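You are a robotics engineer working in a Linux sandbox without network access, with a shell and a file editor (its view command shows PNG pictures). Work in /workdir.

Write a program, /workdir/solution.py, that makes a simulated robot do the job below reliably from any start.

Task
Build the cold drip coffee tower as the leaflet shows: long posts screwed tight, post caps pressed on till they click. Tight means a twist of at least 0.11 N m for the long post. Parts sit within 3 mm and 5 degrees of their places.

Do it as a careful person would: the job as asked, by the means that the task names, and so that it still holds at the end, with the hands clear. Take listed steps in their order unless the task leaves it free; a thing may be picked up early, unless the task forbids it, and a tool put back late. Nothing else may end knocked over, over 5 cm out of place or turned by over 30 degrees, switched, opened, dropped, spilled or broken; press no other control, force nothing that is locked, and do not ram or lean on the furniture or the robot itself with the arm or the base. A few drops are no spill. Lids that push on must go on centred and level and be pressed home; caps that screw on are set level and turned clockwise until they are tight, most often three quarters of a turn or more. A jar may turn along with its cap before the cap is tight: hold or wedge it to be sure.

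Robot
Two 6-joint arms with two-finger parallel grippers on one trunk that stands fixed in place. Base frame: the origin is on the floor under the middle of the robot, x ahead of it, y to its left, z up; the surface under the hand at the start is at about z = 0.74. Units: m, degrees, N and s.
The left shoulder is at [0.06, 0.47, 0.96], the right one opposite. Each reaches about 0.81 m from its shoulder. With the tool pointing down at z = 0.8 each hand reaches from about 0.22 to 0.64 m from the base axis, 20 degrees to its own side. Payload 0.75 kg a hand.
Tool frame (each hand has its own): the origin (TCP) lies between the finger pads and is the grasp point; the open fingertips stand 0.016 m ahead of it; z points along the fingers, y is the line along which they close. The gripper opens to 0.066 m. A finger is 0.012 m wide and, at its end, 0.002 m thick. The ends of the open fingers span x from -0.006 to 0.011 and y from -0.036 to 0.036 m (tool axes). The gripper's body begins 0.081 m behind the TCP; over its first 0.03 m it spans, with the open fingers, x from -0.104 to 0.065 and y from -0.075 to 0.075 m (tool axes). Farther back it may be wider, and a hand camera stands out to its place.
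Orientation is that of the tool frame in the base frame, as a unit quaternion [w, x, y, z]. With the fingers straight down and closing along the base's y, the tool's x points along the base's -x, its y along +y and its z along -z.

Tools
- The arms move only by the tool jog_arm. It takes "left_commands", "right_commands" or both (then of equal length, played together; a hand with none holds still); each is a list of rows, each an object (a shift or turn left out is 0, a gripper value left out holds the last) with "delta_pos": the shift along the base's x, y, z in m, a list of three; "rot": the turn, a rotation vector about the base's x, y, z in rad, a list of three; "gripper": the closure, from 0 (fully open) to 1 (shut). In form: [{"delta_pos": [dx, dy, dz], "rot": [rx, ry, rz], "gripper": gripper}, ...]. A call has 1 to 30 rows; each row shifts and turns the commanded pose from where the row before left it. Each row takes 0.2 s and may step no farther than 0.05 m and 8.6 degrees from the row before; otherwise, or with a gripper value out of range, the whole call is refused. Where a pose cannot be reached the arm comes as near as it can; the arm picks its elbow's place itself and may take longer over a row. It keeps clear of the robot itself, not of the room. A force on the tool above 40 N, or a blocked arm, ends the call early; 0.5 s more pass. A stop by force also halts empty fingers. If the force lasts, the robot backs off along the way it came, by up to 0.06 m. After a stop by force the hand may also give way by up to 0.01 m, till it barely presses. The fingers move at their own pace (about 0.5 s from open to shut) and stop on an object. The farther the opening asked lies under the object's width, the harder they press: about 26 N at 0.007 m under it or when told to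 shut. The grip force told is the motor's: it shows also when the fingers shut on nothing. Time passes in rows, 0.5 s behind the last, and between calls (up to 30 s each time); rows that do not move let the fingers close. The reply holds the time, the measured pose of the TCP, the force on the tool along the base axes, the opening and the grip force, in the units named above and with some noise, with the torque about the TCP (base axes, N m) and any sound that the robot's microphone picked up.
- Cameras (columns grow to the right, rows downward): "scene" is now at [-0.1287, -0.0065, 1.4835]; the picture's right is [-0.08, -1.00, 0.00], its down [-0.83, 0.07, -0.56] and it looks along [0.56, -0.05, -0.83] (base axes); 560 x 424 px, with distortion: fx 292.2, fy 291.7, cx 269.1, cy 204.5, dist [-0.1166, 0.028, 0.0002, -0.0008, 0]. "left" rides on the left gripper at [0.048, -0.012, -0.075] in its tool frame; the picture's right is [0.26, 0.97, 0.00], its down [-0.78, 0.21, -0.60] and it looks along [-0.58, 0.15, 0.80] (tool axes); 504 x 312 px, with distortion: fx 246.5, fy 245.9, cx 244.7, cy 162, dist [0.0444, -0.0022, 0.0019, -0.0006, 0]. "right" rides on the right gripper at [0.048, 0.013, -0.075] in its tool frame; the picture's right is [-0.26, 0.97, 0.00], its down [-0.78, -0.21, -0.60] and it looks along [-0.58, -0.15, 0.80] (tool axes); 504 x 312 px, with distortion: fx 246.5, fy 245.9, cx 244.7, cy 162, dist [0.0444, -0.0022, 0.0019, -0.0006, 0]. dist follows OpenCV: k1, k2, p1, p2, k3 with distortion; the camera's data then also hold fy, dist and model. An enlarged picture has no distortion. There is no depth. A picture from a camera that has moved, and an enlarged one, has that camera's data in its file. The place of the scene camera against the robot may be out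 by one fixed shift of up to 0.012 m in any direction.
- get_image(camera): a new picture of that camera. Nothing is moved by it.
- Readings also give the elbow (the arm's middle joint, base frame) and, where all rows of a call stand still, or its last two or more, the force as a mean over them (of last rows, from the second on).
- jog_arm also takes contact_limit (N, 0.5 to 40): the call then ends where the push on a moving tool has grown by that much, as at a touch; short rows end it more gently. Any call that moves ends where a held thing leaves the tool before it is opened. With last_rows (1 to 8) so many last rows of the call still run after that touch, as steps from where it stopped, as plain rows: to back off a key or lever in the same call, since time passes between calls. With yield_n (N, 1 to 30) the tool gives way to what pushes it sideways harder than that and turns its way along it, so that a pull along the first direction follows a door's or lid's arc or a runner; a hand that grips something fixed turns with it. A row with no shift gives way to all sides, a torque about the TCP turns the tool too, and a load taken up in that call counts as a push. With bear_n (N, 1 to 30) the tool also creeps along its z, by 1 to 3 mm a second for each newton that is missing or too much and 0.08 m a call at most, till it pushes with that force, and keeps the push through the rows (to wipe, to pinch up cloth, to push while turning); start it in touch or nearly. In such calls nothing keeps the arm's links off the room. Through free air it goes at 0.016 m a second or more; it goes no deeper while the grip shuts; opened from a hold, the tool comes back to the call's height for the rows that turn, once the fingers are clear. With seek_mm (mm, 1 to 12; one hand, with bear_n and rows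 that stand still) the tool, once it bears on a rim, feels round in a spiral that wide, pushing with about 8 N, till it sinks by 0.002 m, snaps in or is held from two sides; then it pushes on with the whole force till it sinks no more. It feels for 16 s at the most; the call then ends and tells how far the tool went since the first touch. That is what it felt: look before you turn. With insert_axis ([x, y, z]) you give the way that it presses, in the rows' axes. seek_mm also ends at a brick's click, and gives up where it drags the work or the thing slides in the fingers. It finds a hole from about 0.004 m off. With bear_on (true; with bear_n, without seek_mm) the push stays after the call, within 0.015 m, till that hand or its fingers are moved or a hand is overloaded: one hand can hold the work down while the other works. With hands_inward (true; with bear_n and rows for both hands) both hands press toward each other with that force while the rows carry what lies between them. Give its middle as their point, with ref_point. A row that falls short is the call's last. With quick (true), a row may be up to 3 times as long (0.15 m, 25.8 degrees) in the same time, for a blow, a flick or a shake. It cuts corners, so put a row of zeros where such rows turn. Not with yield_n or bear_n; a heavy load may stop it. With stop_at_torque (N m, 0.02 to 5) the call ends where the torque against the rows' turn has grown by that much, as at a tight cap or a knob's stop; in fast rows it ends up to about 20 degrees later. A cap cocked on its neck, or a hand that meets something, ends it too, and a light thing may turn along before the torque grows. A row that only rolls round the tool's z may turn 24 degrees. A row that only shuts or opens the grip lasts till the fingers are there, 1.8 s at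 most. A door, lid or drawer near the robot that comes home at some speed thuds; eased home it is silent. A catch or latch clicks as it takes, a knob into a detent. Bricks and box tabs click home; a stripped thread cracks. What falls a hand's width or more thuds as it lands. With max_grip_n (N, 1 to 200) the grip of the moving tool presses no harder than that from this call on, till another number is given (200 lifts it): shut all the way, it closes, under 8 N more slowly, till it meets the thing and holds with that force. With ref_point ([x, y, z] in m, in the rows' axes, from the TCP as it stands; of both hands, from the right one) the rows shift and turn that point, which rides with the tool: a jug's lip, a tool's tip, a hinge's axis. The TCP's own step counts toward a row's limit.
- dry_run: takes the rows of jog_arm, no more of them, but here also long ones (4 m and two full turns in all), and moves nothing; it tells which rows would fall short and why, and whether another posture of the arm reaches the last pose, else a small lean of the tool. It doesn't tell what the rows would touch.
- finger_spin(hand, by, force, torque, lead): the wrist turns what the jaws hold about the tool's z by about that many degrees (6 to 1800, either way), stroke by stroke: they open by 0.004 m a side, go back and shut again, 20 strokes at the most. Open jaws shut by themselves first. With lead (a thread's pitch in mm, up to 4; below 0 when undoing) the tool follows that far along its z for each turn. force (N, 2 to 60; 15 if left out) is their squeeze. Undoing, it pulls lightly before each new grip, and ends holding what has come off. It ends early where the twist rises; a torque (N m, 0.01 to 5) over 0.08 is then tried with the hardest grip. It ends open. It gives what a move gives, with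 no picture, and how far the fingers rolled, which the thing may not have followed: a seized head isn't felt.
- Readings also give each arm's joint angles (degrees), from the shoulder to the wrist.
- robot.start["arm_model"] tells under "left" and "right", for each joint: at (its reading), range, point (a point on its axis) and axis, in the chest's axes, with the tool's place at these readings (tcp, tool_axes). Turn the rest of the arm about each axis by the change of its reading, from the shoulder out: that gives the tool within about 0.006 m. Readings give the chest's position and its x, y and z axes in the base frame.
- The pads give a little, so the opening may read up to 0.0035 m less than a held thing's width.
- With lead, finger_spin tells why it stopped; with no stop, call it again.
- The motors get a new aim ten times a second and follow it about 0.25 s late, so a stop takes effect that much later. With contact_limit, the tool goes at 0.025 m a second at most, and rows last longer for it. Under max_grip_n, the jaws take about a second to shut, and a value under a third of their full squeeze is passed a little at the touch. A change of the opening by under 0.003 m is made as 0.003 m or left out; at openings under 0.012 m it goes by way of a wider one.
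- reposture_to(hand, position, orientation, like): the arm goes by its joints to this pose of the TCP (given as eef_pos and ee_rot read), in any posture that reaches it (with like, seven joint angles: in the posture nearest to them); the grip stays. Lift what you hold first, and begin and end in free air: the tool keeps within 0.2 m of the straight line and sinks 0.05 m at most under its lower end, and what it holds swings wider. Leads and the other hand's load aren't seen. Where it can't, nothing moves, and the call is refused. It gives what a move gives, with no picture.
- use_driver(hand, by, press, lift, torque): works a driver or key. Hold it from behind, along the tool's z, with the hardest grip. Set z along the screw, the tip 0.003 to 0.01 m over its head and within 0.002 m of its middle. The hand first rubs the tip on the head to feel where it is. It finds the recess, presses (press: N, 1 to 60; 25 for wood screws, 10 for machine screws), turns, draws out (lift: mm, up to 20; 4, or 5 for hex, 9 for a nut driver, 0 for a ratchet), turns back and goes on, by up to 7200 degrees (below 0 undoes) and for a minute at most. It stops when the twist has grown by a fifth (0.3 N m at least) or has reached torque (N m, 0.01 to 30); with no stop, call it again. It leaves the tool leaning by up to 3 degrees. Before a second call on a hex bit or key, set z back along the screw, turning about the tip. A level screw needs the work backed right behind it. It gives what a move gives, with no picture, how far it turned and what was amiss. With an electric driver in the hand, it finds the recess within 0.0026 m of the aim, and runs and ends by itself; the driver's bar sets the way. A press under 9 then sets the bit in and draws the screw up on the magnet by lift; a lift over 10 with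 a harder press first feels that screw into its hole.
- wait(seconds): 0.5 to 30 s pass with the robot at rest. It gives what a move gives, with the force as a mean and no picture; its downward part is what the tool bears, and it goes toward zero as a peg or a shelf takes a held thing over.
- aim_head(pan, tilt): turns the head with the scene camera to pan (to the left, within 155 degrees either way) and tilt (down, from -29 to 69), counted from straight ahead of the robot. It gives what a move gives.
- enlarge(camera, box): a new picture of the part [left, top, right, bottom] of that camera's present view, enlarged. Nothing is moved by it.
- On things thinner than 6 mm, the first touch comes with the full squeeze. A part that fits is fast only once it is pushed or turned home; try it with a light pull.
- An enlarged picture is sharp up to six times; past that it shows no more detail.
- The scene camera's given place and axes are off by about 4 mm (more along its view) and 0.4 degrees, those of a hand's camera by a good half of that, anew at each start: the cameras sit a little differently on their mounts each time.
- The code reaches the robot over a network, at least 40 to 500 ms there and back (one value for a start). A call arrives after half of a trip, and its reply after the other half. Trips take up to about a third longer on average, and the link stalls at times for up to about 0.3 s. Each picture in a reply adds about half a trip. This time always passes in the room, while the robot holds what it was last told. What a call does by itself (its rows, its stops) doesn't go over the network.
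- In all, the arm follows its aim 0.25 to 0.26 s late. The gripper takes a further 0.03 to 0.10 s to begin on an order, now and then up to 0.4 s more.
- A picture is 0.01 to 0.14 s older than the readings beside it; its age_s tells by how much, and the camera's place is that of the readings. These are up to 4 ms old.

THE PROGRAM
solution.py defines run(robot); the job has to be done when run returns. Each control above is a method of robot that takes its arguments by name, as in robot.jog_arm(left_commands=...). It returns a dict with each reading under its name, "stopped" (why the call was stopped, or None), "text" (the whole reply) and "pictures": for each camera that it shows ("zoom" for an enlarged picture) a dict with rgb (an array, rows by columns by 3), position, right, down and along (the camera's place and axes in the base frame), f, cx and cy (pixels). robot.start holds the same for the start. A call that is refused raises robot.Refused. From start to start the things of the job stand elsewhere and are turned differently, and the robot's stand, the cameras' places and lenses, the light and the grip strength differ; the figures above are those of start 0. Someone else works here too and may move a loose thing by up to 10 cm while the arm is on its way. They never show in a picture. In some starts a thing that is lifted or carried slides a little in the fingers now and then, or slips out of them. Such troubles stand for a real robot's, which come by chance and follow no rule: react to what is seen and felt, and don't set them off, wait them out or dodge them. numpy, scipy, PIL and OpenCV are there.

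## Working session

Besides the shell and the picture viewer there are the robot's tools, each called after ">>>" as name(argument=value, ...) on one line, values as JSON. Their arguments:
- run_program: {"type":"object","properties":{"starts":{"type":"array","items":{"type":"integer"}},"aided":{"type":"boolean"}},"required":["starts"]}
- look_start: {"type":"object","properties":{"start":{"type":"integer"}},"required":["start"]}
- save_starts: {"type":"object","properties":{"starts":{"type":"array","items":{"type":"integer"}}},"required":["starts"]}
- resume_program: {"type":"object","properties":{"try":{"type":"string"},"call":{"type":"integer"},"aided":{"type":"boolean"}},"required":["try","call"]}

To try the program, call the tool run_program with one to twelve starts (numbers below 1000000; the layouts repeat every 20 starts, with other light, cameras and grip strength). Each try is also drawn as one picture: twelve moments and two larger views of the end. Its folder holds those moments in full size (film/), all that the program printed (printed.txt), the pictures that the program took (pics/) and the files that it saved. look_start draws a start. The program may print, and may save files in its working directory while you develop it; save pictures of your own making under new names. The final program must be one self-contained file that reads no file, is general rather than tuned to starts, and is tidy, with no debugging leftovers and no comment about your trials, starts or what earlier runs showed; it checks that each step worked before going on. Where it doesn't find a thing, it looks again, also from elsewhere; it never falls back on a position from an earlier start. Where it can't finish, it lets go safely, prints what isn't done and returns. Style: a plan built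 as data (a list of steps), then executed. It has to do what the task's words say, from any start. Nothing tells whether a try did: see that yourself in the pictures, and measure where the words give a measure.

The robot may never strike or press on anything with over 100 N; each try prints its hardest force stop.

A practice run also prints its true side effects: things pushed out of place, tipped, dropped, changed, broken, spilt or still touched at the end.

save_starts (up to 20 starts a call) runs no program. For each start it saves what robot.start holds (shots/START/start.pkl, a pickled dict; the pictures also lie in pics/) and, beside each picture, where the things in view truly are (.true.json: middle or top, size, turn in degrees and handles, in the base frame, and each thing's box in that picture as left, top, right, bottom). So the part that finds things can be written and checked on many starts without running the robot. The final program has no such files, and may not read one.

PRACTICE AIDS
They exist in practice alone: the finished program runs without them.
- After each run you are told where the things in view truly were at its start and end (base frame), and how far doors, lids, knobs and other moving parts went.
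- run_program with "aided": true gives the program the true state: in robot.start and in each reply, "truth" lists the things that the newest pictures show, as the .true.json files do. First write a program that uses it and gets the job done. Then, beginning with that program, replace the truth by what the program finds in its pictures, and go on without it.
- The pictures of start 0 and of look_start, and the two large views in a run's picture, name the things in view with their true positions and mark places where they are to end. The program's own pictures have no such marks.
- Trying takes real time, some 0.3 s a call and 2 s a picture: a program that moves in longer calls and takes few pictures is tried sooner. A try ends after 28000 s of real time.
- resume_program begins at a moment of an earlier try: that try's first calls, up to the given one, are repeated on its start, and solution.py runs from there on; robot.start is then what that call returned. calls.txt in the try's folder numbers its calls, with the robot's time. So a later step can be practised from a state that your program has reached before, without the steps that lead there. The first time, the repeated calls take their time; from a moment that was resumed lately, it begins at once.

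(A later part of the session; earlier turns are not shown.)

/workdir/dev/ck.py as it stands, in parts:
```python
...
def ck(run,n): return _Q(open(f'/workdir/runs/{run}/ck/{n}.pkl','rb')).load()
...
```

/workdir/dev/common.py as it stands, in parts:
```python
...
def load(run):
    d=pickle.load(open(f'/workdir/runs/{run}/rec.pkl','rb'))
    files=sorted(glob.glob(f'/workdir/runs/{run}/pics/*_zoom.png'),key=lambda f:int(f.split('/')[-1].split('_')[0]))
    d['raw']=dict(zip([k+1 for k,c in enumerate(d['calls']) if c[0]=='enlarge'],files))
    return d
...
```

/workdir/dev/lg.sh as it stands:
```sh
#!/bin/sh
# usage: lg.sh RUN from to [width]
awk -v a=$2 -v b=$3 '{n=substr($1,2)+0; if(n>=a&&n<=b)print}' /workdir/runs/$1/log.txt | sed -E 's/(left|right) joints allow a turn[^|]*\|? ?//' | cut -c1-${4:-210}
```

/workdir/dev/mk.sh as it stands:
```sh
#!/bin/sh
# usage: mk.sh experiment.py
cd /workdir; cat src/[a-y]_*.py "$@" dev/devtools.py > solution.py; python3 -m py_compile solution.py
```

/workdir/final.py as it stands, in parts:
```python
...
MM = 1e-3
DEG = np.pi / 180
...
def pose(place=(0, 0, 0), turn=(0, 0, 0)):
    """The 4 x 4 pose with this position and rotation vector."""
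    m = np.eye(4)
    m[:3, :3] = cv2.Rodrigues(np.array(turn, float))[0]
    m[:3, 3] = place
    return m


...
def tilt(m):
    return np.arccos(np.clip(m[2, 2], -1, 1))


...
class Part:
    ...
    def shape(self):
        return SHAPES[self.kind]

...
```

View /workdir/runs/027_start136/film.png

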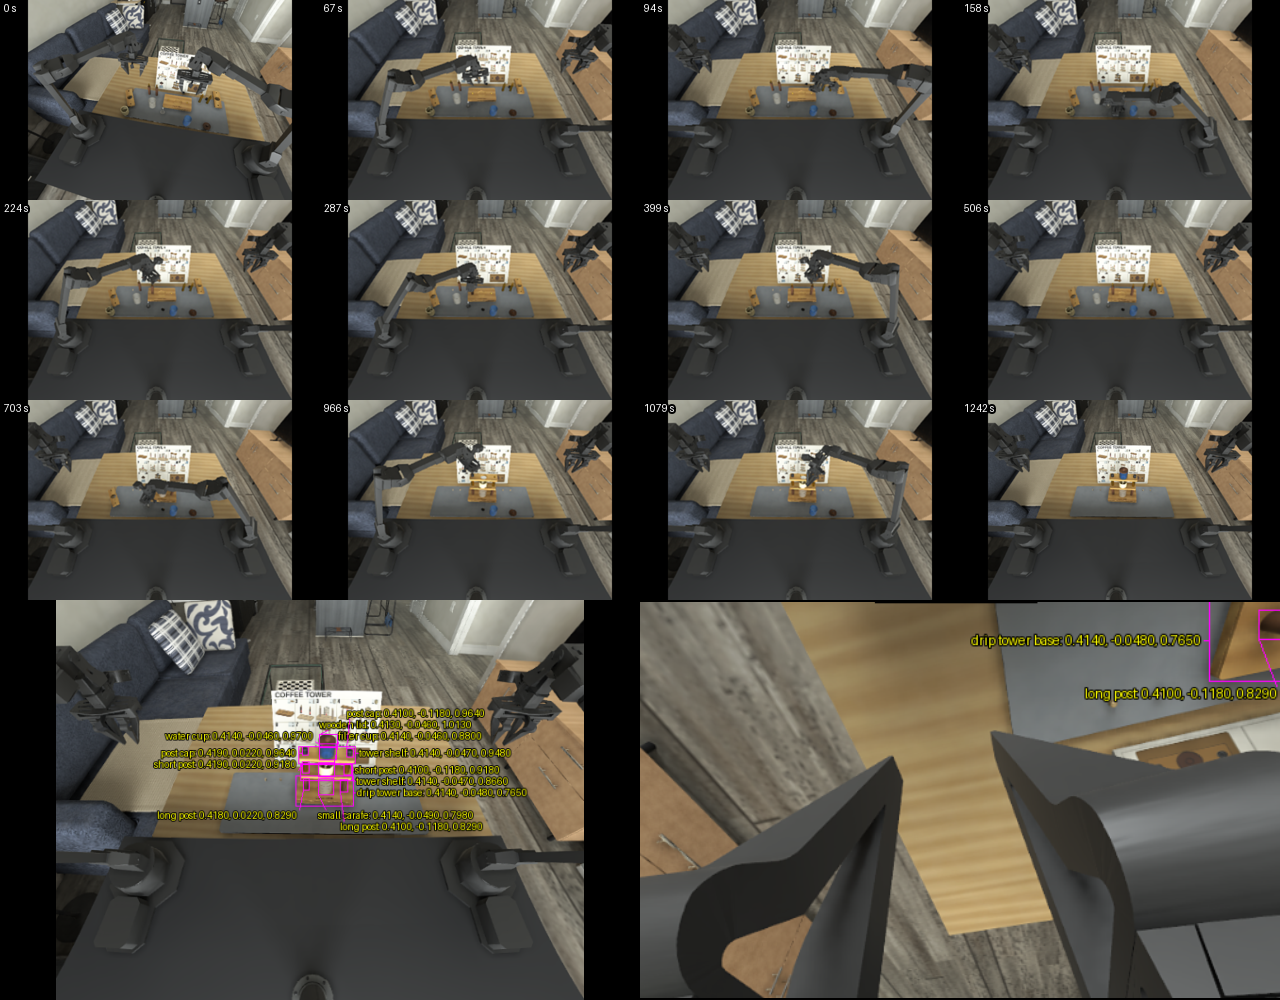

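```bash
cd /workdir; cat dev/pv.py; for s in 136 137 139; do ls runs/027_start$s/pics/*.png | wc -l; tail -3 runs/027_start$s/calls.txt | cut -c1-160; done; for s in 130 131 132 133 134 135 136 137 138 139; do echo $s $(grep -ciE "snap|click" runs/027_start$s/calls.txt) $(grep -ciE "thud|crack" runs/027_start$s/calls.txt); done; head -5 runs/027_start138/calls.txt | cut -c1-200
```

```text
# contact sheet of a run's own pictures: pv.py RUN from to [camera kind h/s/a] [scale]
import os,sys,glob,json,cv2,numpy as np
sys.path.insert(0,'/workdir/dev'); from sheet import sheet
run,a,b=sys.argv[1],int(sys.argv[2]),int(sys.argv[3]); kind=sys.argv[4] if len(sys.argv)>4 else 'h'; s=float(sys.argv[5]) if len(sys.argv)>5 else .6
T={int(l.split()[0]):l.split()[1] for l in open(f'/workdir/runs/{run}/calls.txt')}
I=[];N=[]
for n in range(a,b+1):
    p=f'/workdir/runs/{run}/pics/{n:03d}_zoom.png'; im=cv2.imread(p) if os.path.exists(p) else None
    if im is None or (kind=='h' and im.shape[1]!=504) or (kind=='s' and im.shape[1]==504): continue
    I.append(cv2.resize(im[:,:,::-1],None,fx=s,fy=s,interpolation=cv2.INTER_AREA)); N.append(f'{n} {T.get(n)}')
print(len(I)); sheet(I,int(1850//I[0].shape[1]),'/workdir/pics/a.png',N)
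426
897 1241.2 s enlarge
898 1241.6 s enlarge
899 1242.0 s enlarge
417
894 1091.7 s enlarge
895 1091.9 s enlarge
896 1092.2 s enlarge
387
841 1059.2 s enlarge
842 1059.5 s enlarge
843 1059.8 s enlarge
130 0 0
131 0 0
132 0 0
133 0 0
134 0 0
135 0 0
136 0 0
137 0 0
138 0 0
139 0 0
1 1.1 s aim_head
2 1.3 s enlarge
3 4.9 s jog_arm
4 8.3 s jog_arm
5 8.5 s enlarge
```

```bash
cd /workdir; cat > /tmp/m.py <<'E'
import cv2, glob, json, numpy as np
B={130:(.513,-.183),131:(.435,-.03),132:(.448,-.111),133:(.448,-.161),134:(.41,-.151),135:(.415,-.038),136:(.414,-.048),137:(.435,-.043),138:(.365,-.094),139:(.369,.04)}
tiles=[]
for s,(x,y) in B.items():
    fs=sorted(glob.glob(f'/workdir/runs/027_start{s}/pics/*_zoom.png'),key=lambda f:int(f.split('/')[-1].split('_')[0]))[-9:]
    F=1000; W,H=256,400; out=np.zeros((H,W,3),np.uint8); c0=None
    for f in fs:
        d=json.load(open(f[:-4]+'.json')); im=cv2.imread(f)
        if im.shape[1]!=560: continue
        R=np.array([d['right'],d['down'],d['along']]); p=R@(np.array([x,y,.87])-d['position'])
        c0=np.array([W/2,H/2])-F*p[:2]/p[2]; k=F/d['f']
        M=np.c_[np.eye(2)*k,c0-k*np.array([d['cx'],d['cy']])]
        m=cv2.warpAffine(np.ones(im.shape[:2],np.float32),M,(W,H))>.99; out[m]=cv2.warpAffine(im,M,(W,H))[m]
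    cv2.putText(out,str(s),(4,18),0,.6,(0,255,255),2); tiles.append(out)
cv2.imwrite('/workdir/pics/ends027.png',np.vstack([np.hstack(tiles[:5]),np.hstack(tiles[5:])]))
E
python3 /tmp/m.py
```

```text
(no output)
```

View /workdir/pics/ends027.png

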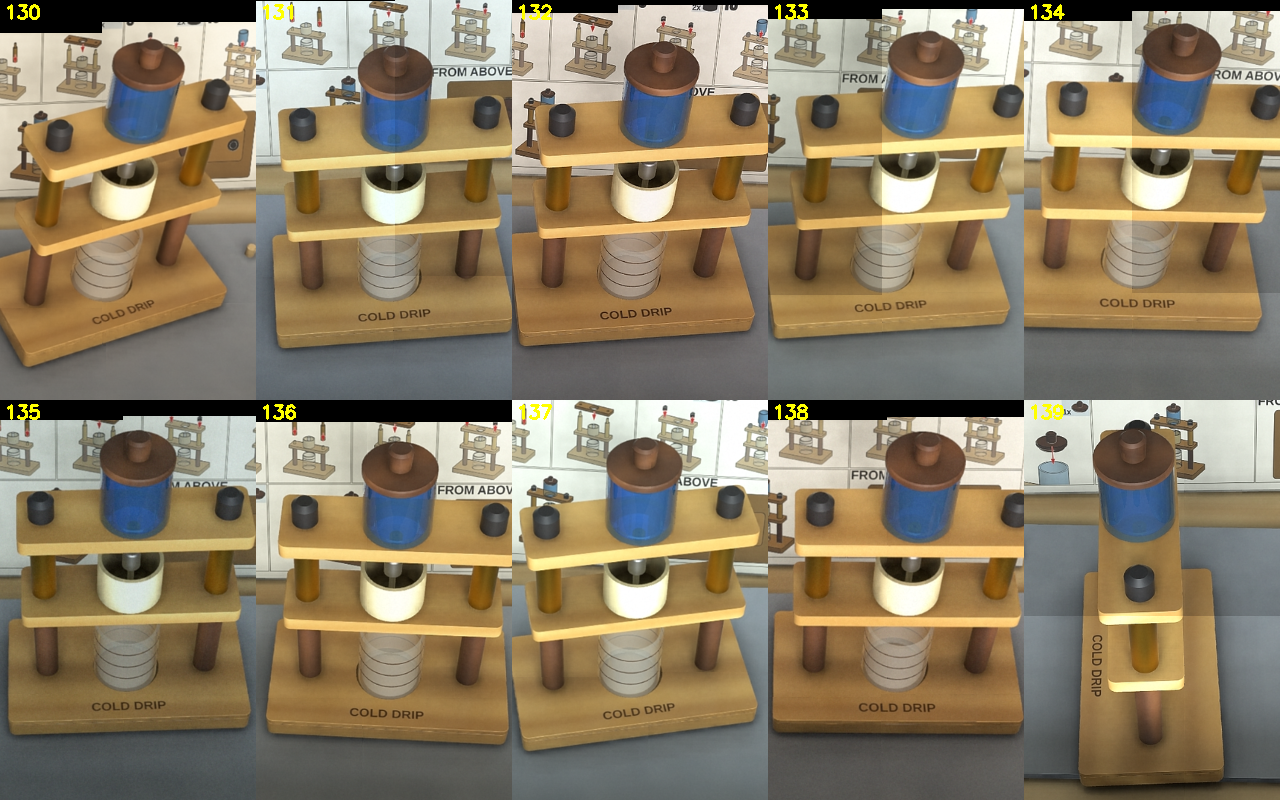

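>>> run_program(starts=[120,121,122,123,124,125,126,127,128,129])

```text
start 120: the program ran to its end; ended at 1491 s after 798 calls; force stops 0; side effects: none; picture: runs/028_start120/film.png
truly, at the start (base frame, m): drip tower base middle [0.418, -0.008, 0.765], turned -91.0 degrees; small carafe middle [0.274, 0.172, 0.781], turned -13.0 degrees; short post middle [0.465, -0.179, 0.794], turned -91.0 degrees; tower shelf middle [0.406, 0.37, 0.753], turned 125.0 degrees; short post middle [0.464, -0.239, 0.794], turned -91.0 degrees; tower shelf middle [0.332, -0.369, 0.754], turned -39.0 degrees; filter cup middle [0.372, 0.233, 0.776], turned -91.0 degrees; stem filter middle [0.255, 0.281, 0.779], turned 75.0 degrees; water cup middle [0.39, -0.161, 0.784], turned -20.0 degrees; wooden lid middle [0.329, -0.251, 0.762], turned -91.0 degrees; long post middle [0.471, 0.161, 0.806], turned -91.0 degrees; post cap middle [0.506, -0.016, 0.757], turned 38.0 degrees; long post middle [0.472, 0.221, 0.806], turned -91.0 degrees; post cap middle [0.289, 0.1, 0.757], turned -165.0 degrees; grey drying mat middle [0.373, -0.007, 0.749], turned -91.0 degrees; coffee tower leaflet middle [0.634, 0.022, 0.873], turned -90.0 degrees
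truly, at the end (base frame, m): drip tower base middle [0.412, -0.009, 0.765], turned -90.0 degrees; small carafe middle [0.411, -0.01, 0.798], turned 32.0 degrees; short post middle [0.412, -0.079, 0.918], turned -121.0 degrees; tower shelf middle [0.413, -0.01, 0.948], turned -90.0 degrees; short post middle [0.412, 0.061, 0.918], turned -106.0 degrees; tower shelf middle [0.413, -0.01, 0.866], turned 90.0 degrees; filter cup middle [0.414, -0.01, 0.88], turned 11.0 degrees; water cup middle [0.39, -0.161, 0.784], turned -20.0 degrees; wooden lid middle [0.329, -0.251, 0.762], turned -91.0 degrees; long post middle [0.412, 0.061, 0.829], turned -77.0 degrees; post cap middle [0.506, -0.016, 0.757], turned 38.0 degrees; long post middle [0.413, -0.079, 0.829], turned -137.0 degrees; post cap middle [0.412, 0.061, 0.964], turned -135.0 degrees
put on: filter cup: the filter cup is not where it was
put on: second cap: the cap is not where it was
put on: second cap: no cap is in sight
put on: second cap: there is no way to carry the cap
put on: second cap: there is no way to carry the cap
put on: second cap: there is no way to carry the cap
put on: second cap: there is no way to carry the cap
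Not done: put on: second cap; press home: second cap; put on: water cup; put on: lid; inspect: tower

start 121: the program ran to its end; ended at 1015 s after 828 calls; force stops 0; side effects: none; picture: runs/028_start121/film.png
truly, at the start (base frame, m): drip tower base middle [0.456, -0.022, 0.765], turned -92.0 degrees; small carafe middle [0.412, 0.141, 0.781], turned -25.0 degrees; short post middle [0.499, -0.193, 0.794], turned -92.0 degrees; tower shelf middle [0.371, 0.318, 0.754], turned 165.0 degrees; short post middle [0.497, -0.253, 0.794], turned -92.0 degrees; tower shelf middle [0.399, -0.348, 0.754], turned -2.0 degrees; filter cup middle [0.514, 0.327, 0.776], turned -34.0 degrees; stem filter middle [0.33, 0.09, 0.779], turned 6.0 degrees; water cup middle [0.302, -0.158, 0.784], turned -38.0 degrees; wooden lid middle [0.362, -0.263, 0.762], turned -92.0 degrees; long post middle [0.512, 0.147, 0.806], turned -92.0 degrees; post cap middle [0.278, -0.089, 0.757], turned 44.0 degrees; long post middle [0.514, 0.207, 0.806], turned -92.0 degrees; post cap middle [0.443, -0.192, 0.757], turned -156.0 degrees; grey drying mat middle [0.411, -0.02, 0.749], turned -92.0 degrees
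truly, at the end (base frame, m): drip tower base middle [0.451, -0.024, 0.765], turned -94.0 degrees; small carafe middle [0.452, -0.025, 0.798], turned 135.0 degrees; short post middle [0.447, -0.093, 0.918], turned -80.0 degrees; tower shelf middle [0.452, -0.023, 0.948], turned -93.0 degrees; short post middle [0.456, 0.047, 0.918], turned -110.0 degrees; tower shelf middle [0.451, -0.023, 0.866], turned 86.0 degrees; filter cup middle [0.451, -0.023, 0.88], turned -97.0 degrees; stem filter middle [0.451, -0.024, 0.887], turned -14.0 degrees; water cup middle [0.453, -0.023, 0.97], turned -86.0 degrees; wooden lid middle [0.453, -0.023, 1.013], turned -5.0 degrees; long post middle [0.447, -0.093, 0.829], turned -4.0 degrees; post cap middle [0.456, 0.047, 0.964], turned 70.0 degrees; long post middle [0.456, 0.046, 0.829], turned -97.0 degrees; post cap middle [0.447, -0.093, 0.964], turned -128.0 degrees
The tower is built.

start 122: the program ran to its end; ended at 1311 s after 901 calls; force stops 0; side effects: none; picture: runs/028_start122/film.png
truly, at the start (base frame, m): drip tower base middle [0.464, 0.016, 0.765], turned -89.0 degrees; small carafe middle [0.3, 0.027, 0.781], turned -81.0 degrees; short post middle [0.518, -0.153, 0.794], turned -89.0 degrees; tower shelf middle [0.361, 0.392, 0.753], turned -137.0 degrees; short post middle [0.52, -0.213, 0.794], turned -89.0 degrees; tower shelf middle [0.493, -0.328, 0.754], turned -68.0 degrees; filter cup middle [0.429, 0.178, 0.776], turned -175.0 degrees; stem filter middle [0.605, 0.348, 0.752], turned 98.0 degrees; water cup middle [0.338, -0.061, 0.784], turned 97.0 degrees; wooden lid middle [0.437, -0.16, 0.762], turned -29.0 degrees; long post middle [0.51, 0.187, 0.806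], turned -89.0 degrees; post cap middle [0.371, -0.158, 0.757], turned -48.0 degrees; long post middle [0.508, 0.247, 0.806], turned -89.0 degrees; post cap middle [0.466, 0.251, 0.757], turned 18.0 degrees; grey drying mat middle [0.419, 0.015, 0.749], turned -89.0 degrees; coffee tower leaflet middle [0.7, -0.04, 0.873], turned -87.0 degrees
truly, at the end (base frame, m): drip tower base middle [0.455, 0.016, 0.765], turned -88.0 degrees; small carafe middle [0.456, 0.015, 0.798], turned -65.0 degrees; short post middle [0.458, -0.055, 0.918], turned -72.0 degrees; tower shelf middle [0.455, 0.016, 0.866], turned -88.0 degrees; short post middle [0.452, 0.085, 0.918], turned -132.0 degrees; tower shelf middle [0.455, 0.015, 0.948], turned -87.0 degrees; filter cup middle [0.455, 0.015, 0.88], turned -173.0 degrees; stem filter middle [0.454, 0.015, 0.887], turned -178.0 degrees; water cup middle [0.455, 0.014, 0.97], turned 99.0 degrees; wooden lid middle [0.455, 0.013, 1.013], turned -72.0 degrees; long post middle [0.458, -0.054, 0.829], turned 4.0 degrees; post cap middle [0.458, -0.055, 0.964], turned -90.0 degrees; long post middle [0.452, 0.085, 0.829], turned -102.0 degrees; post cap middle [0.452, 0.085, 0.964], turned 4.0 degrees
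The tower is built.

start 123: the program ran to its end; ended at 1071 s after 902 calls; force stops 0; side effects: none; picture: runs/028_start123/film.png
truly, at the start (base frame, m): drip tower base middle [0.477, -0.146, 0.765], turned 89.0 degrees; small carafe middle [0.322, -0.022, 0.781], turned 34.0 degrees; short post middle [0.52, -0.31, 0.794], turned -90.0 degrees; tower shelf middle [0.423, 0.236, 0.753], turned -166.0 degrees; short post middle [0.52, -0.37, 0.794], turned -90.0 degrees; tower shelf middle [0.475, -0.519, 0.753], turned 144.0 degrees; filter cup middle [0.463, 0.071, 0.776], turned -109.0 degrees; stem filter middle [0.291, 0.047, 0.779], turned 90.0 degrees; water cup middle [0.366, -0.137, 0.784], turned 44.0 degrees; wooden lid middle [0.457, -0.383, 0.762], turned -164.0 degrees; long post middle [0.52, 0.03, 0.806], turned -90.0 degrees; post cap middle [0.364, 0.06, 0.757], turned -137.0 degrees; long post middle [0.52, 0.09, 0.806], turned -90.0 degrees; post cap middle [0.308, -0.447, 0.757], turned -37.0 degrees; grey drying mat middle [0.425, -0.14, 0.749], turned -90.0 degrees; coffee tower leaflet middle [0.69, -0.129, 0.873], turned -89.0 degrees
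truly, at the end (base frame, m): drip tower base middle [0.469, -0.147, 0.765], turned 91.0 degrees; small carafe middle [0.469, -0.148, 0.798], turned 21.0 degrees; short post middle [0.47, -0.217, 0.918], turned -45.0 degrees; tower shelf middle [0.469, -0.147, 0.948], turned -89.0 degrees; short post middle [0.467, -0.077, 0.918], turned -75.0 degrees; tower shelf middle [0.469, -0.147, 0.866], turned -89.0 degrees; filter cup middle [0.469, -0.146, 0.88], turned -137.0 degrees; stem filter middle [0.47, -0.146, 0.887], turned 62.0 degrees; water cup middle [0.469, -0.147, 0.97], turned 13.0 degrees; wooden lid middle [0.469, -0.146, 1.013], turned -117.0 degrees; long post middle [0.467, -0.077, 0.829], turned -44.0 degrees; post cap middle [0.467, -0.077, 0.964], turned -161.0 degrees; long post middle [0.47, -0.217, 0.829], turned 16.0 degrees; post cap middle [0.47, -0.217, 0.964], turned -21.0 degrees
put on: upper shelf: the shelf is not where it was
The tower is built.

start 124: the program ran to its end; ended at 1042 s after 839 calls; force stops 1, the hardest at 40 N; side effects: none; picture: runs/028_start124/film.png
truly, at the start (base frame, m): drip tower base middle [0.459, -0.039, 0.765], turned -89.0 degrees; small carafe middle [0.306, 0.076, 0.781], turned -73.0 degrees; short post middle [0.513, -0.207, 0.794], turned -89.0 degrees; tower shelf middle [0.389, 0.252, 0.754], turned -84.0 degrees; short post middle [0.515, -0.267, 0.794], turned -89.0 degrees; tower shelf middle [0.392, -0.422, 0.753], turned 45.0 degrees; filter cup middle [0.418, 0.119, 0.776], turned -99.0 degrees; stem filter middle [0.343, -0.094, 0.779], turned -36.0 degrees; water cup middle [0.351, -0.167, 0.784], turned -22.0 degrees; wooden lid middle [0.38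, -0.286, 0.762], turned -89.0 degrees; long post middle [0.505, 0.133, 0.806], turned -89.0 degrees; post cap middle [0.284, 0.283, 0.757], turned 53.0 degrees; long post middle [0.503, 0.193, 0.806], turned -89.0 degrees; post cap middle [0.472, -0.297, 0.757], turned 7.0 degrees; grey drying mat middle [0.414, -0.04, 0.749], turned -89.0 degrees; coffee tower leaflet middle [0.699, -0.033, 0.873], turned -86.0 degrees
truly, at the end (base frame, m): drip tower base middle [0.452, -0.032, 0.765], turned -89.0 degrees; small carafe middle [0.452, -0.031, 0.798], turned -86.0 degrees; short post middle [0.453, -0.102, 0.918], turned -72.0 degrees; tower shelf middle [0.451, -0.033, 0.948], turned 91.0 degrees; short post middle [0.45, 0.037, 0.918], turned -102.0 degrees; tower shelf middle [0.451, -0.032, 0.866], turned -89.0 degrees; filter cup middle [0.451, -0.033, 0.88], turned -140.0 degrees; stem filter middle [0.451, -0.034, 0.887], turned -18.0 degrees; water cup middle [0.451, -0.032, 0.97], turned -64.0 degrees; wooden lid middle [0.451, -0.033, 1.013], turned 4.0 degrees; long post middle [0.453, -0.102, 0.829], turned -11.0 degrees; post cap middle [0.45, 0.037, 0.964], turned 149.0 degrees; long post middle [0.45, 0.038, 0.829], turned -86.0 degrees; post cap middle [0.453, -0.102, 0.964], turned 16.0 degrees
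The tower is built.

start 125: the program ran to its end; ended at 1042 s after 851 calls; force stops 0; side effects: none; picture: runs/028_start125/film.png
truly, at the start (base frame, m): drip tower base middle [0.469, -0.046, 0.765], turned 108.0 degrees; small carafe middle [0.378, 0.134, 0.781], turned -173.0 degrees; short post middle [0.507, -0.198, 0.794], turned -91.0 degrees; tower shelf middle [0.508, 0.324, 0.754], turned 98.0 degrees; short post middle [0.506, -0.258, 0.794], turned -91.0 degrees; tower shelf middle [0.375, -0.383, 0.754], turned -2.0 degrees; filter cup middle [0.349, 0.245, 0.776], turned -105.0 degrees; stem filter middle [0.297, 0.078, 0.779], turned 158.0 degrees; water cup middle [0.297, -0.164, 0.784], turned 105.0 degrees; wooden lid middle [0.347, -0.278, 0.762], turned -39.0 degrees; long post middle [0.514, 0.142, 0.806], turned -91.0 degrees; post cap middle [0.281, -0.084, 0.757], turned -31.0 degrees; long post middle [0.515, 0.202, 0.806], turned -91.0 degrees; post cap middle [0.451, -0.225, 0.757], turned 111.0 degrees; grey drying mat middle [0.416, -0.026, 0.749], turned -91.0 degrees; coffee tower leaflet middle [0.685, -0.044, 0.873], turned -92.0 degrees
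truly, at the end (base frame, m): drip tower base middle [0.448, -0.036, 0.765], turned 111.0 degrees; small carafe middle [0.448, -0.036, 0.798], turned 148.0 degrees; short post middle [0.423, 0.03, 0.918], turned -85.0 degrees; tower shelf middle [0.449, -0.035, 0.948], turned 111.0 degrees; short post middle [0.474, -0.1, 0.918], turned -86.0 degrees; tower shelf middle [0.448, -0.035, 0.866], turned -69.0 degrees; filter cup middle [0.45, -0.035, 0.88], turned -174.0 degrees; water cup middle [0.449, -0.035, 0.97], turned 51.0 degrees; wooden lid middle [0.449, -0.035, 1.013], turned -77.0 degrees; long post middle [0.423, 0.029, 0.829], turned -100.0 degrees; post cap middle [0.423, 0.03, 0.964], turned 35.0 degrees; long post middle [0.474, -0.101, 0.829], turned -39.0 degrees; post cap middle [0.474, -0.1, 0.964], turned 125.0 degrees
The tower is built.

start 126: the program ran to its end; ended at 1227 s after 848 calls; force stops 0; side effects: none; picture: runs/028_start126/film.png
truly, at the start (base frame, m): drip tower base middle [0.421, -0.185, 0.765], turned -89.0 degrees; small carafe middle [0.283, -0.015, 0.781], turned -53.0 degrees; short post middle [0.472, -0.354, 0.794], turned -89.0 degrees; tower shelf middle [0.395, 0.181, 0.754], turned -14.0 degrees; short post middle [0.473, -0.414, 0.794], turned -89.0 degrees; tower shelf middle [0.443, -0.523, 0.754], turned -25.0 degrees; filter cup middle [0.387, 0.037, 0.776], turned 61.0 degrees; stem filter middle [0.312, -0.092, 0.779], turned 71.0 degrees; water cup middle [0.265, -0.414, 0.784], turned 133.0 degrees; wooden lid middle [0.402, -0.364, 0.762], turned -152.0 degrees; long post middle [0.469, -0.014, 0.806], turned -89.0 degrees; post cap middle [0.264, -0.278, 0.757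], turned -135.0 degrees; long post middle [0.468, 0.046, 0.806], turned -89.0 degrees; post cap middle [0.295, -0.193, 0.757], turned -69.0 degrees; grey drying mat middle [0.376, -0.185, 0.749], turned -89.0 degrees; coffee tower leaflet middle [0.638, -0.198, 0.873], turned -89.0 degrees
truly, at the end (base frame, m): drip tower base middle [0.416, -0.186, 0.765], turned -88.0 degrees; small carafe middle [0.415, -0.187, 0.798], turned -66.0 degrees; short post middle [0.413, -0.116, 0.918], turned -27.0 degrees; tower shelf middle [0.416, -0.187, 0.948], turned -88.0 degrees; short post middle [0.418, -0.256, 0.918], turned -103.0 degrees; tower shelf middle [0.416, -0.186, 0.866], turned 91.0 degrees; filter cup middle [0.415, -0.186, 0.88], turned 98.0 degrees; stem filter middle [0.415, -0.185, 0.887], turned 42.0 degrees; water cup middle [0.417, -0.186, 0.97], turned 150.0 degrees; wooden lid middle [0.416, -0.185, 1.013], turned -74.0 degrees; long post middle [0.418, -0.256, 0.829], turned -88.0 degrees; post cap middle [0.413, -0.116, 0.964], turned -178.0 degrees; long post middle [0.413, -0.116, 0.829], turned -103.0 degrees; post cap middle [0.418, -0.256, 0.964], turned -127.0 degrees
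The tower is built.

start 127: the program ran to its end; ended at 1533 s after 989 calls; force stops 0; side effects: none; picture: runs/028_start127/film.png
truly, at the start (base frame, m): drip tower base middle [0.504, -0.121, 0.765], turned 87.0 degrees; small carafe middle [0.374, -0.133, 0.781], turned -3.0 degrees; short post middle [0.571, -0.267, 0.794], turned -91.0 degrees; tower shelf middle [0.572, 0.284, 0.752], turned -178.0 degrees; short post middle [0.57, -0.327, 0.794], turned -91.0 degrees; tower shelf middle [0.539, -0.468, 0.754], turned 21.0 degrees; filter cup middle [0.514, 0.144, 0.776], turned 115.0 degrees; stem filter middle [0.422, 0.138, 0.779], turned 94.0 degrees; water cup middle [0.353, -0.408, 0.784], turned 92.0 degrees; wooden lid middle [0.462, -0.353, 0.762], turned -3.0 degrees; long post middle [0.578, 0.073, 0.806], turned -91.0 degrees; post cap middle [0.406, 0.057, 0.757], turned 103.0 degrees; long post middle [0.58, 0.133, 0.806], turned -91.0 degrees; post cap middle [0.344, -0.05, 0.757], turned 60.0 degrees; grey drying mat middle [0.48, -0.095, 0.749], turned -91.0 degrees; coffee tower leaflet middle [0.745, -0.135, 0.873], turned -88.0 degrees
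truly, at the end (base frame, m): drip tower base middle [0.478, -0.14, 0.765], turned 95.0 degrees; small carafe middle [0.477, -0.14, 0.798], turned -13.0 degrees; short post middle [0.472, -0.071, 0.918], turned -42.0 degrees; tower shelf middle [0.478, -0.14, 0.948], turned 95.0 degrees; short post middle [0.484, -0.21, 0.918], turned -101.0 degrees; tower shelf middle [0.478, -0.14, 0.866], turned 95.0 degrees; filter cup middle [0.477, -0.139, 0.88], turned 180.0 degrees; stem filter middle [0.477, -0.139, 0.887], turned 99.0 degrees; water cup middle [0.479, -0.139, 0.97], turned 68.0 degrees; wooden lid middle [0.479, -0.138, 1.013], turned -14.0 degrees; long post middle [0.472, -0.071, 0.829], turned -112.0 degrees; post cap middle [0.472, -0.07, 0.964], turned 77.0 degrees; long post middle [0.484, -0.21, 0.829], turned -161.0 degrees; post cap middle [0.484, -0.21, 0.964], turned 49.0 degrees
The tower is built.

start 128: the program ran to its end; ended at 1094 s after 832 calls; force stops 0; side effects: none; picture: runs/028_start128/film.png
truly, at the start (base frame, m): drip tower base middle [0.463, -0.013, 0.765], turned -93.0 degrees; small carafe middle [0.337, 0.216, 0.781], turned 105.0 degrees; short post middle [0.506, -0.185, 0.794], turned -93.0 degrees; tower shelf middle [0.499, 0.365, 0.753], turned 114.0 degrees; short post middle [0.503, -0.245, 0.794], turned -93.0 degrees; tower shelf middle [0.417, -0.362, 0.754], turned 173.0 degrees; filter cup middle [0.428, 0.194, 0.776], turned -106.0 degrees; stem filter middle [0.361, 0.094, 0.779], turned -66.0 degrees; water cup middle [0.306, -0.086, 0.784], turned -52.0 degrees; wooden lid middle [0.356, -0.26, 0.762], turned 155.0 degrees; long post middle [0.521, 0.155, 0.806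], turned -93.0 degrees; post cap middle [0.44, -0.171, 0.757], turned 74.0 degrees; long post middle [0.524, 0.215, 0.806], turned -93.0 degrees; post cap middle [0.373, 0.01, 0.757], turned 48.0 degrees; grey drying mat middle [0.418, -0.011, 0.749], turned -93.0 degrees; coffee tower leaflet middle [0.699, 0.008, 0.873], turned -94.0 degrees
truly, at the end (base frame, m): drip tower base middle [0.457, -0.016, 0.765], turned -92.0 degrees; small carafe middle [0.457, -0.015, 0.798], turned -48.0 degrees; short post middle [0.455, -0.086, 0.918], turned -80.0 degrees; tower shelf middle [0.458, -0.017, 0.948], turned -92.0 degrees; short post middle [0.461, 0.054, 0.918], turned -111.0 degrees; tower shelf middle [0.457, -0.016, 0.866], turned 88.0 degrees; filter cup middle [0.457, -0.016, 0.88], turned -78.0 degrees; stem filter middle [0.458, -0.017, 0.887], turned -84.0 degrees; water cup middle [0.458, -0.018, 0.97], turned -54.0 degrees; wooden lid middle [0.457, -0.018, 1.013], turned -118.0 degrees; long post middle [0.454, -0.086, 0.829], turned -5.0 degrees; post cap middle [0.455, -0.086, 0.964], turned 70.0 degrees; long post middle [0.46, 0.054, 0.829], turned -111.0 degrees; post cap middle [0.461, 0.054, 0.964], turned 16.0 degrees
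The tower is built.

start 129: the program ran to its end; ended at 961 s after 840 calls; force stops 0; side effects: none; picture: runs/028_start129/film.png
truly, at the start (base frame, m): drip tower base middle [0.443, -0.035, 0.765], turned -89.0 degrees; small carafe middle [0.305, 0.065, 0.781], turned -114.0 degrees; short post middle [0.494, -0.205, 0.794], turned -89.0 degrees; tower shelf middle [0.447, 0.339, 0.754], turned 100.0 degrees; short post middle [0.495, -0.265, 0.794], turned -89.0 degrees; tower shelf middle [0.423, -0.394, 0.754], turned 178.0 degrees; filter cup middle [0.308, 0.155, 0.776], turned 100.0 degrees; stem filter middle [0.406, 0.146, 0.779], turned 5.0 degrees; water cup middle [0.439, -0.29, 0.784], turned 0.0 degrees; wooden lid middle [0.382, -0.205, 0.762], turned 140.0 degrees; long post middle [0.491, 0.135, 0.806], turned -89.0 degrees; post cap middle [0.381, 0.189, 0.757], turned 108.0 degrees; long post middle [0.491, 0.195, 0.806], turned -89.0 degrees; post cap middle [0.327, 0.265, 0.757], turned -146.0 degrees; grey drying mat middle [0.398, -0.036, 0.749], turned -89.0 degrees; coffee tower leaflet middle [0.7, 0.074, 0.873], turned -98.0 degrees
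truly, at the end (base frame, m): drip tower base middle [0.439, -0.031, 0.765], turned -86.0 degrees; small carafe middle [0.44, -0.031, 0.798], turned -124.0 degrees; short post middle [0.434, 0.038, 0.918], turned -129.0 degrees; tower shelf middle [0.439, -0.031, 0.948], turned -86.0 degrees; short post middle [0.444, -0.101, 0.918], turned -71.0 degrees; tower shelf middle [0.44, -0.031, 0.866], turned -86.0 degrees; filter cup middle [0.44, -0.031, 0.88], turned 119.0 degrees; stem filter middle [0.44, -0.03, 0.887], turned -36.0 degrees; water cup middle [0.44, -0.031, 0.97], turned 63.0 degrees; wooden lid middle [0.439, -0.031, 1.013], turned 100.0 degrees; long post middle [0.445, -0.101, 0.829], turned 5.0 degrees; post cap middle [0.434, 0.038, 0.964], turned 83.0 degrees; long post middle [0.434, 0.039, 0.829], turned -94.0 degrees; post cap middle [0.444, -0.101, 0.964], turned 99.0 degrees
The tower is built.
```

```bash
cd /workdir; wc -l runs/028_start120/calls.txt; awk 'NR>1{d=$2-p; if(d>12) print $1,$2,$4,d} {p=$2}' runs/028_start120/calls.txt | tail -32 | tr '\n' ';'; ls runs | grep -E "start(0|20|40|100)$"; grep -E "LEG cap|EXAMINED|SETBACK" runs/024_start100/log.txt | cut -c1-220; grep -m3 SURVEY runs/024_start100/log.txt | cut -c1-120
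```

```text
798 runs/028_start120/calls.txt
14 52.0 jog_arm 33.2;343 625.6 jog_arm 15.6;392 709.2 jog_arm 16.3;407 746.5 jog_arm 19.1;452 826.2 jog_arm 17.8;723 1250.6 jog_arm 23.5;727 1274.3 jog_arm 12.5;731 1300.0 jog_arm 14.2;757 1400.9 jog_arm 22;761 1426.2 jog_arm 13.7;001_start0
003_start0
004_start0
005_start0
006_start0
009_start0
010_start0
011_start0
012_start0
013_start0
014_start0
015_start0
016_start0
024_start100
[54 110] LEG cap right RELAY cost 9.6 grasp lean 30 from [511. -18. 748.] [  52.   62.   49.  -28.   53. -114.] to [292. -65. 749.] [ 65.  58.  57. -12.  92. -22.]
[74 146] SETBACK put on: first long post the right arm was stopped: stopped in row 17 (right hand): the held thing left the tool; the commanded pose is now the measured one
[88 167] EXAMINED True None [328.56  82.56 758.36] [-0.62 -0.78  0.02]
[321 469] SETBACK put on: carafe the carafe is not where it was
[655 824] LEG cap left  cost 2.5 grasp lean 10 from [293. 100. 747.] [-59.  31. 108.   4.  32. -17.] to [420.  61. 956.] [-49.  32.  60.   0.  78.  -3.]
[719 897] LEG cap right  cost 7.3 grasp lean 60 from [333.  90. 757.] [ 67.  49.  75. -15.  28.  26.] to [417. -79. 956.] [28. 45. 56. 57. 98. 72.]
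[13 8] SURVEY lost ['cap'] tower 1 base [424  -9 766] | long po [480 160 807] | long po [482 220 807] | carafe [283 173 
[86 153] SURVEY lost [] tower 1 base [423 -10 766] | long po [479 159 807] | long po [480 219 807] | carafe [281 171 782
[202 310] SURVEY lost [] tower 2 base [422  -4 765] | long po [479 219 808] | carafe [280 172 782] | shelf [414 369 755]
```

View /workdir/runs/028_start120/film.png

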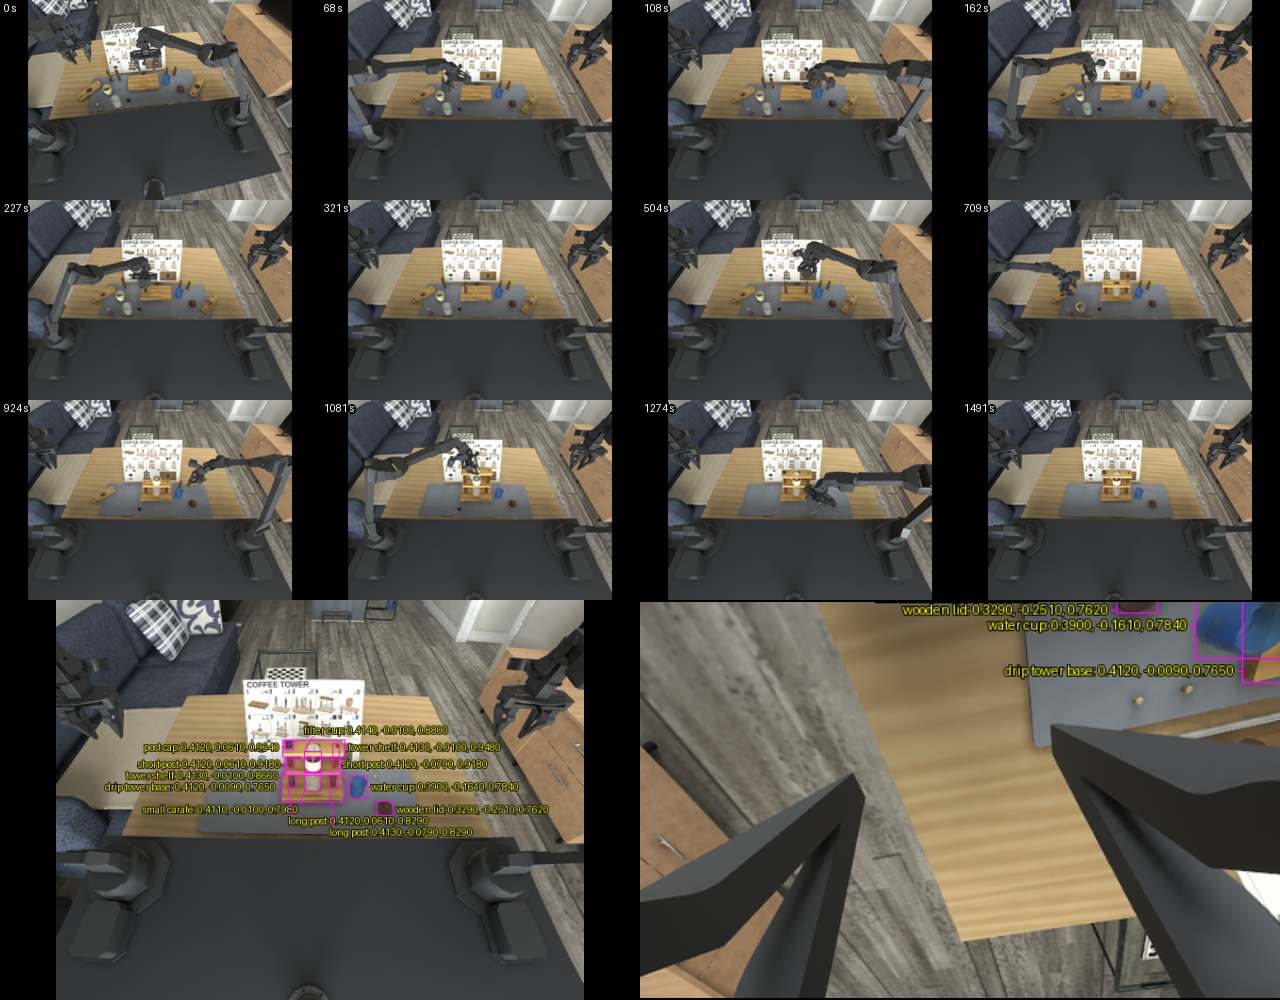

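```bash
cd /workdir; cp solution.py good_027.py; echo "STOP_AT='screw tight: first long post'" > dev/x9.py; sh dev/mk.sh dev/x9.py; python3 dev/pv.py 028_start120 700 722 a 0.55
```

```text
10
```

>>> run_program(starts=[120], aided=true)

```text
start 120: the program ran to its end; ended at 304 s after 110 calls; force stops 0; side effects: none; picture: runs/029_start120/film.png
truly, at the start (base frame, m): drip tower base middle [0.418, -0.008, 0.765], turned -91.0 degrees; small carafe middle [0.274, 0.172, 0.781], turned -13.0 degrees; short post middle [0.465, -0.179, 0.794], turned -91.0 degrees; tower shelf middle [0.406, 0.37, 0.753], turned 125.0 degrees; short post middle [0.464, -0.239, 0.794], turned -91.0 degrees; tower shelf middle [0.332, -0.369, 0.754], turned -39.0 degrees; filter cup middle [0.372, 0.233, 0.776], turned -91.0 degrees; stem filter middle [0.255, 0.281, 0.779], turned 75.0 degrees; water cup middle [0.39, -0.161, 0.784], turned -20.0 degrees; wooden lid middle [0.329, -0.251, 0.762], turned -91.0 degrees; long post middle [0.471, 0.161, 0.806], turned -91.0 degrees; post cap middle [0.506, -0.016, 0.757], turned 38.0 degrees; long post middle [0.472, 0.221, 0.806], turned -91.0 degrees; post cap middle [0.289, 0.1, 0.757], turned -165.0 degrees; grey drying mat middle [0.373, -0.007, 0.749], turned -91.0 degrees; coffee tower leaflet middle [0.634, 0.022, 0.873], turned -90.0 degrees
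truly, at the end (base frame, m): drip tower base middle [0.417, -0.008, 0.765], turned -91.0 degrees; small carafe middle [0.274, 0.172, 0.781], turned -13.0 degrees; short post middle [0.465, -0.179, 0.794], turned -91.0 degrees; tower shelf middle [0.406, 0.37, 0.753], turned 125.0 degrees; short post middle [0.464, -0.239, 0.794], turned -91.0 degrees; tower shelf middle [0.332, -0.369, 0.754], turned -39.0 degrees; filter cup middle [0.372, 0.233, 0.776], turned -91.0 degrees; stem filter middle [0.255, 0.281, 0.779], turned 75.0 degrees; water cup middle [0.39, -0.161, 0.784], turned -20.0 degrees; wooden lid middle [0.329, -0.251, 0.762], turned -91.0 degrees; long post middle [0.471, 0.161, 0.806], turned -91.0 degrees; post cap middle [0.506, -0.016, 0.757], turned 38.0 degrees; long post middle [0.415, -0.078, 0.832], turned -102.0 degrees; post cap middle [0.289, 0.1, 0.757], turned -165.0 degrees; grey drying mat middle [0.373, -0.007, 0.749], turned -91.0 degrees; coffee tower leaflet middle [0.634, 0.022, 0.873], turned -90.0 degrees
```

```bash
cd /workdir; cp good_027.py solution.py; r=$(ls -d runs/029_*); grep -E "SURVEY|LEG|EXAMINED|SETBACK|WRONG" $r/log.txt | cut -c1-620 | head -30; grep -E "look.*cap" $r/log.txt | sed -E 's/^(\[[0-9 ]+\] look [a-z]+ [0-9]+).* ([!*]*cap:[^ ]+( [!*]*cap:[^ ]+)?).*/\1 \2/' | head -30
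```

```text
[13 10] WRONG END scene 0.30216932 95
[13 10] WRONG END scene 0.25908092 90
[13 10] SURVEY lost ['cap'] tower 1 base [436  -5 766] | long po [490 166 807] | long po [491 226 807] | carafe [293 176 782] | shelf [423 374 755] t4 | filter  [391 237 777] | stem fi [273 285 780] | short p [ 483 -235  795] | short p [ 484 -175  795] | shelf [ 351 -366  755] | cap [307 105 758] | water c [ 409 -158  785] | lid [ 347 -248  763]
[54 129] WRONG END right 0.753459 81
[54 129] WRONG END right 0.7569656 81
[54 129] WRONG END right 0.6493658 89
[54 129] WRONG END right 0.59281963 91
[54 129] WRONG END right 0.6652433 83
[54 129] WRONG END right 0.7704009 81
[60 167] WRONG END right 0.45908818 94
[60 167] WRONG END scene 0.1989743 96
[60 167] EXAMINED False
[62 178] WRONG END right 0.39347547 90
[62 178] WRONG END right 0.4657398 92
[62 178] WRONG END right 0.3899959 90
[62 178] WRONG END right 0.36498237 92
[62 178] WRONG END right 0.38460854 94
[62 178] EXAMINED False
[64 192] WRONG END right 0.5616516 81
[64 192] WRONG END right 0.41765943 94
[64 192] WRONG END right 0.5224574 82
[64 192] WRONG END right 0.436737 84
[64 192] WRONG END right 0.46060845 93
[64 192] EXAMINED False
[66 204] WRONG END right 0.34208524 82
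[66 204] WRONG END right 0.35076922 82
[66 204] EXAMINED False
[68 216] WRONG END right 0.43435752 92
[68 216] WRONG END right 0.3625497 93
[68 216] WRONG END right 0.36036098 92
[13 10] look scene 1400 cap:0.92/82/1.1
[25 64] look left 323 cap:0.98/81/2.2
[32 80] look left 485 cap:0.95/81/1.1
[45 105] look right 292 cap:0.89/81/1.0
[58 153] look right 362 *cap:1.00/50/1.4
```

```bash
cd /workdir; sh dev/lg.sh 029_start120 52 72 200 | grep -v -E "WRONG|move"; cat dev/fv.py; ls runs/029_start120/ov | tr '\n' ' '; python3 dev/fv.py 029_start120 54 56 58 60 62 64; python3 - <<'E'
exec(open('/workdir/dev/ck.py').read())
d=load('029_start120')
for r in d['rec']:
    if r['call'] in (54,56,58,68,70,72): print(r['call'],[(np.round(W[:3,3]/MM),round(tilt(W)/DEG)) for k,W,c in r['parts'] if k in('cap','base')])
E
```

```text
[52 122] look right 490 shortp:0.95/97/1.5 *waterc:0.99/100/1.8 shortp:0.95/96/1.2 base:0.97/99/1.5
[54 129] look right 362 base:0.96/183/2.6 shortp:0.89/18/0.9
[56 141] look right 362 base:0.65/94/1.9
[58 153] look right 362 !shortp:0.57/100/1.9 shortp:0.91/96/3.2 waterc:0.94/124/1.2 base:0.97/35/1.1 !lid:0.65/43/1.3 *cap:1.00/50/1.4
[60 167] look right 414 shortp:1.00/20/1.8
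[60 167] EXAMINED False
[62 178] look right 417 shelf:0.93/28/0.5
[62 178] EXAMINED False
[64 192] look right 414 shortp:0.97/63/1.1
[64 192] EXAMINED False
[66 204] look right 414 shortp:1.00/24/0.7
[66 204] EXAMINED False
[68 216] look right 424 shortp:0.91/45/1.2
[68 216] EXAMINED False
[71 234] look right 412 shortp:1.00/21/0.3 shortp:0.80/17/0.9
[71 234] EXAMINED False
[71 234] STEP put on: first long post cpu 99
[71 234] SEATED? first long post [-240.25   50.71  -24.5 ] 0.3 long post true [0.471, 0.161, 0.806] tilt 0 yaw -91.0 est-true [10.4 -0.5  3.8] tilt 0.3
[71 234] SEATED? first long post [-300.31   50.68  -24.3 ] 0.3 long post true [0.472, 0.221, 0.806] tilt 0 yaw -91.0 est-true [11.  -0.5  4. ] tilt 0.3
[71 234] LEG long post left  cost 2.0 grasp lean 20 from [483. 221. 752.] [-28.  27. 102. -10.  32.  25.] to [425. -78. 776.] [-56.  60.  34.  -2.  66.   6.]
# draws recorded fits (green/red) and the estimated poses (blue) on the raw pictures: fv.py RUN call[s]...
exec(open('/workdir/dev/common.py').read())
d=load(sys.argv[1]); I=[];T=[]
for a in sys.argv[2:]:
    n=int(a.rstrip('s')); scene=a.endswith('s')
    rs=[r for r in d['rec'] if (r['camera']=='scene')==scene and r['call'] in((n,n+1) if scene else (n,))]
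    r=rs[0]; pic=picture_of(d,dict(r,call=n)); im=cv2.resize(pic.rgb,None,fx=1.5,fy=1.5,interpolation=cv2.INTER_CUBIC)
    def dots(shape,where,c):
        for x,y in (visible_outline(pic,shape,where).pixels+.5)*1.5-.5: cv2.circle(im,(int(x*16),int(y*16)),14,c,-1,cv2.LINE_AA,4)
    for r in rs:
        for k,where,sup,cnt,good in r['fits']:
            if k>=0:
                shape=SHAPES[r['parts'][k][0]]
                if not good: dots(shape,inverse(r['cam'])@r['parts'][k][1],(0,120,255))
                dots(shape,where,(0,255,0) if good else (255,0,0))
    I.append(im);T.append(a)
sheet(I,2,'/workdir/pics/a.png',T)
013.jpg 013_raw.png 015.jpg 016.jpg 018.jpg 019.jpg 021.jpg 022.jpg 024.jpg 025.jpg 028.jpg 029.jpg 031.jpg 032.jpg 035.jpg 036.jpg 038.jpg 039.jpg 041.jpg 042.jpg 044.jpg 045.jpg 048.jpg 049.jpg 051.jpg 052.jpg 054.jpg 056.jpg 058.jpg 060.jpg 062.jpg 064.jpg 066.jpg 068.jpg 071.jpg 075.jpg 076.jpg 079.jpg 080.jpg 084.jpg 085.jpg 088.jpg 089.jpg 091.jpg 092.jpg 094.jpg 095.jpg 104.jpg 105.jpg 109.jpg 110.jpg 54 [(array([428.,  -6., 750.]), 0), (array([300., 103., 750.]), 0)]
56 [(array([428.,  -7., 750.]), 0), (array([300., 103., 750.]), 0)]
58 [(array([427.,  -8., 750.]), 0), (array([299., 102., 750.]), 0), (array([ 542., -326.,  753.]), 101)]
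68 [(array([427.,  -8., 751.]), 0), (array([299., 101., 750.]), 0)]
```

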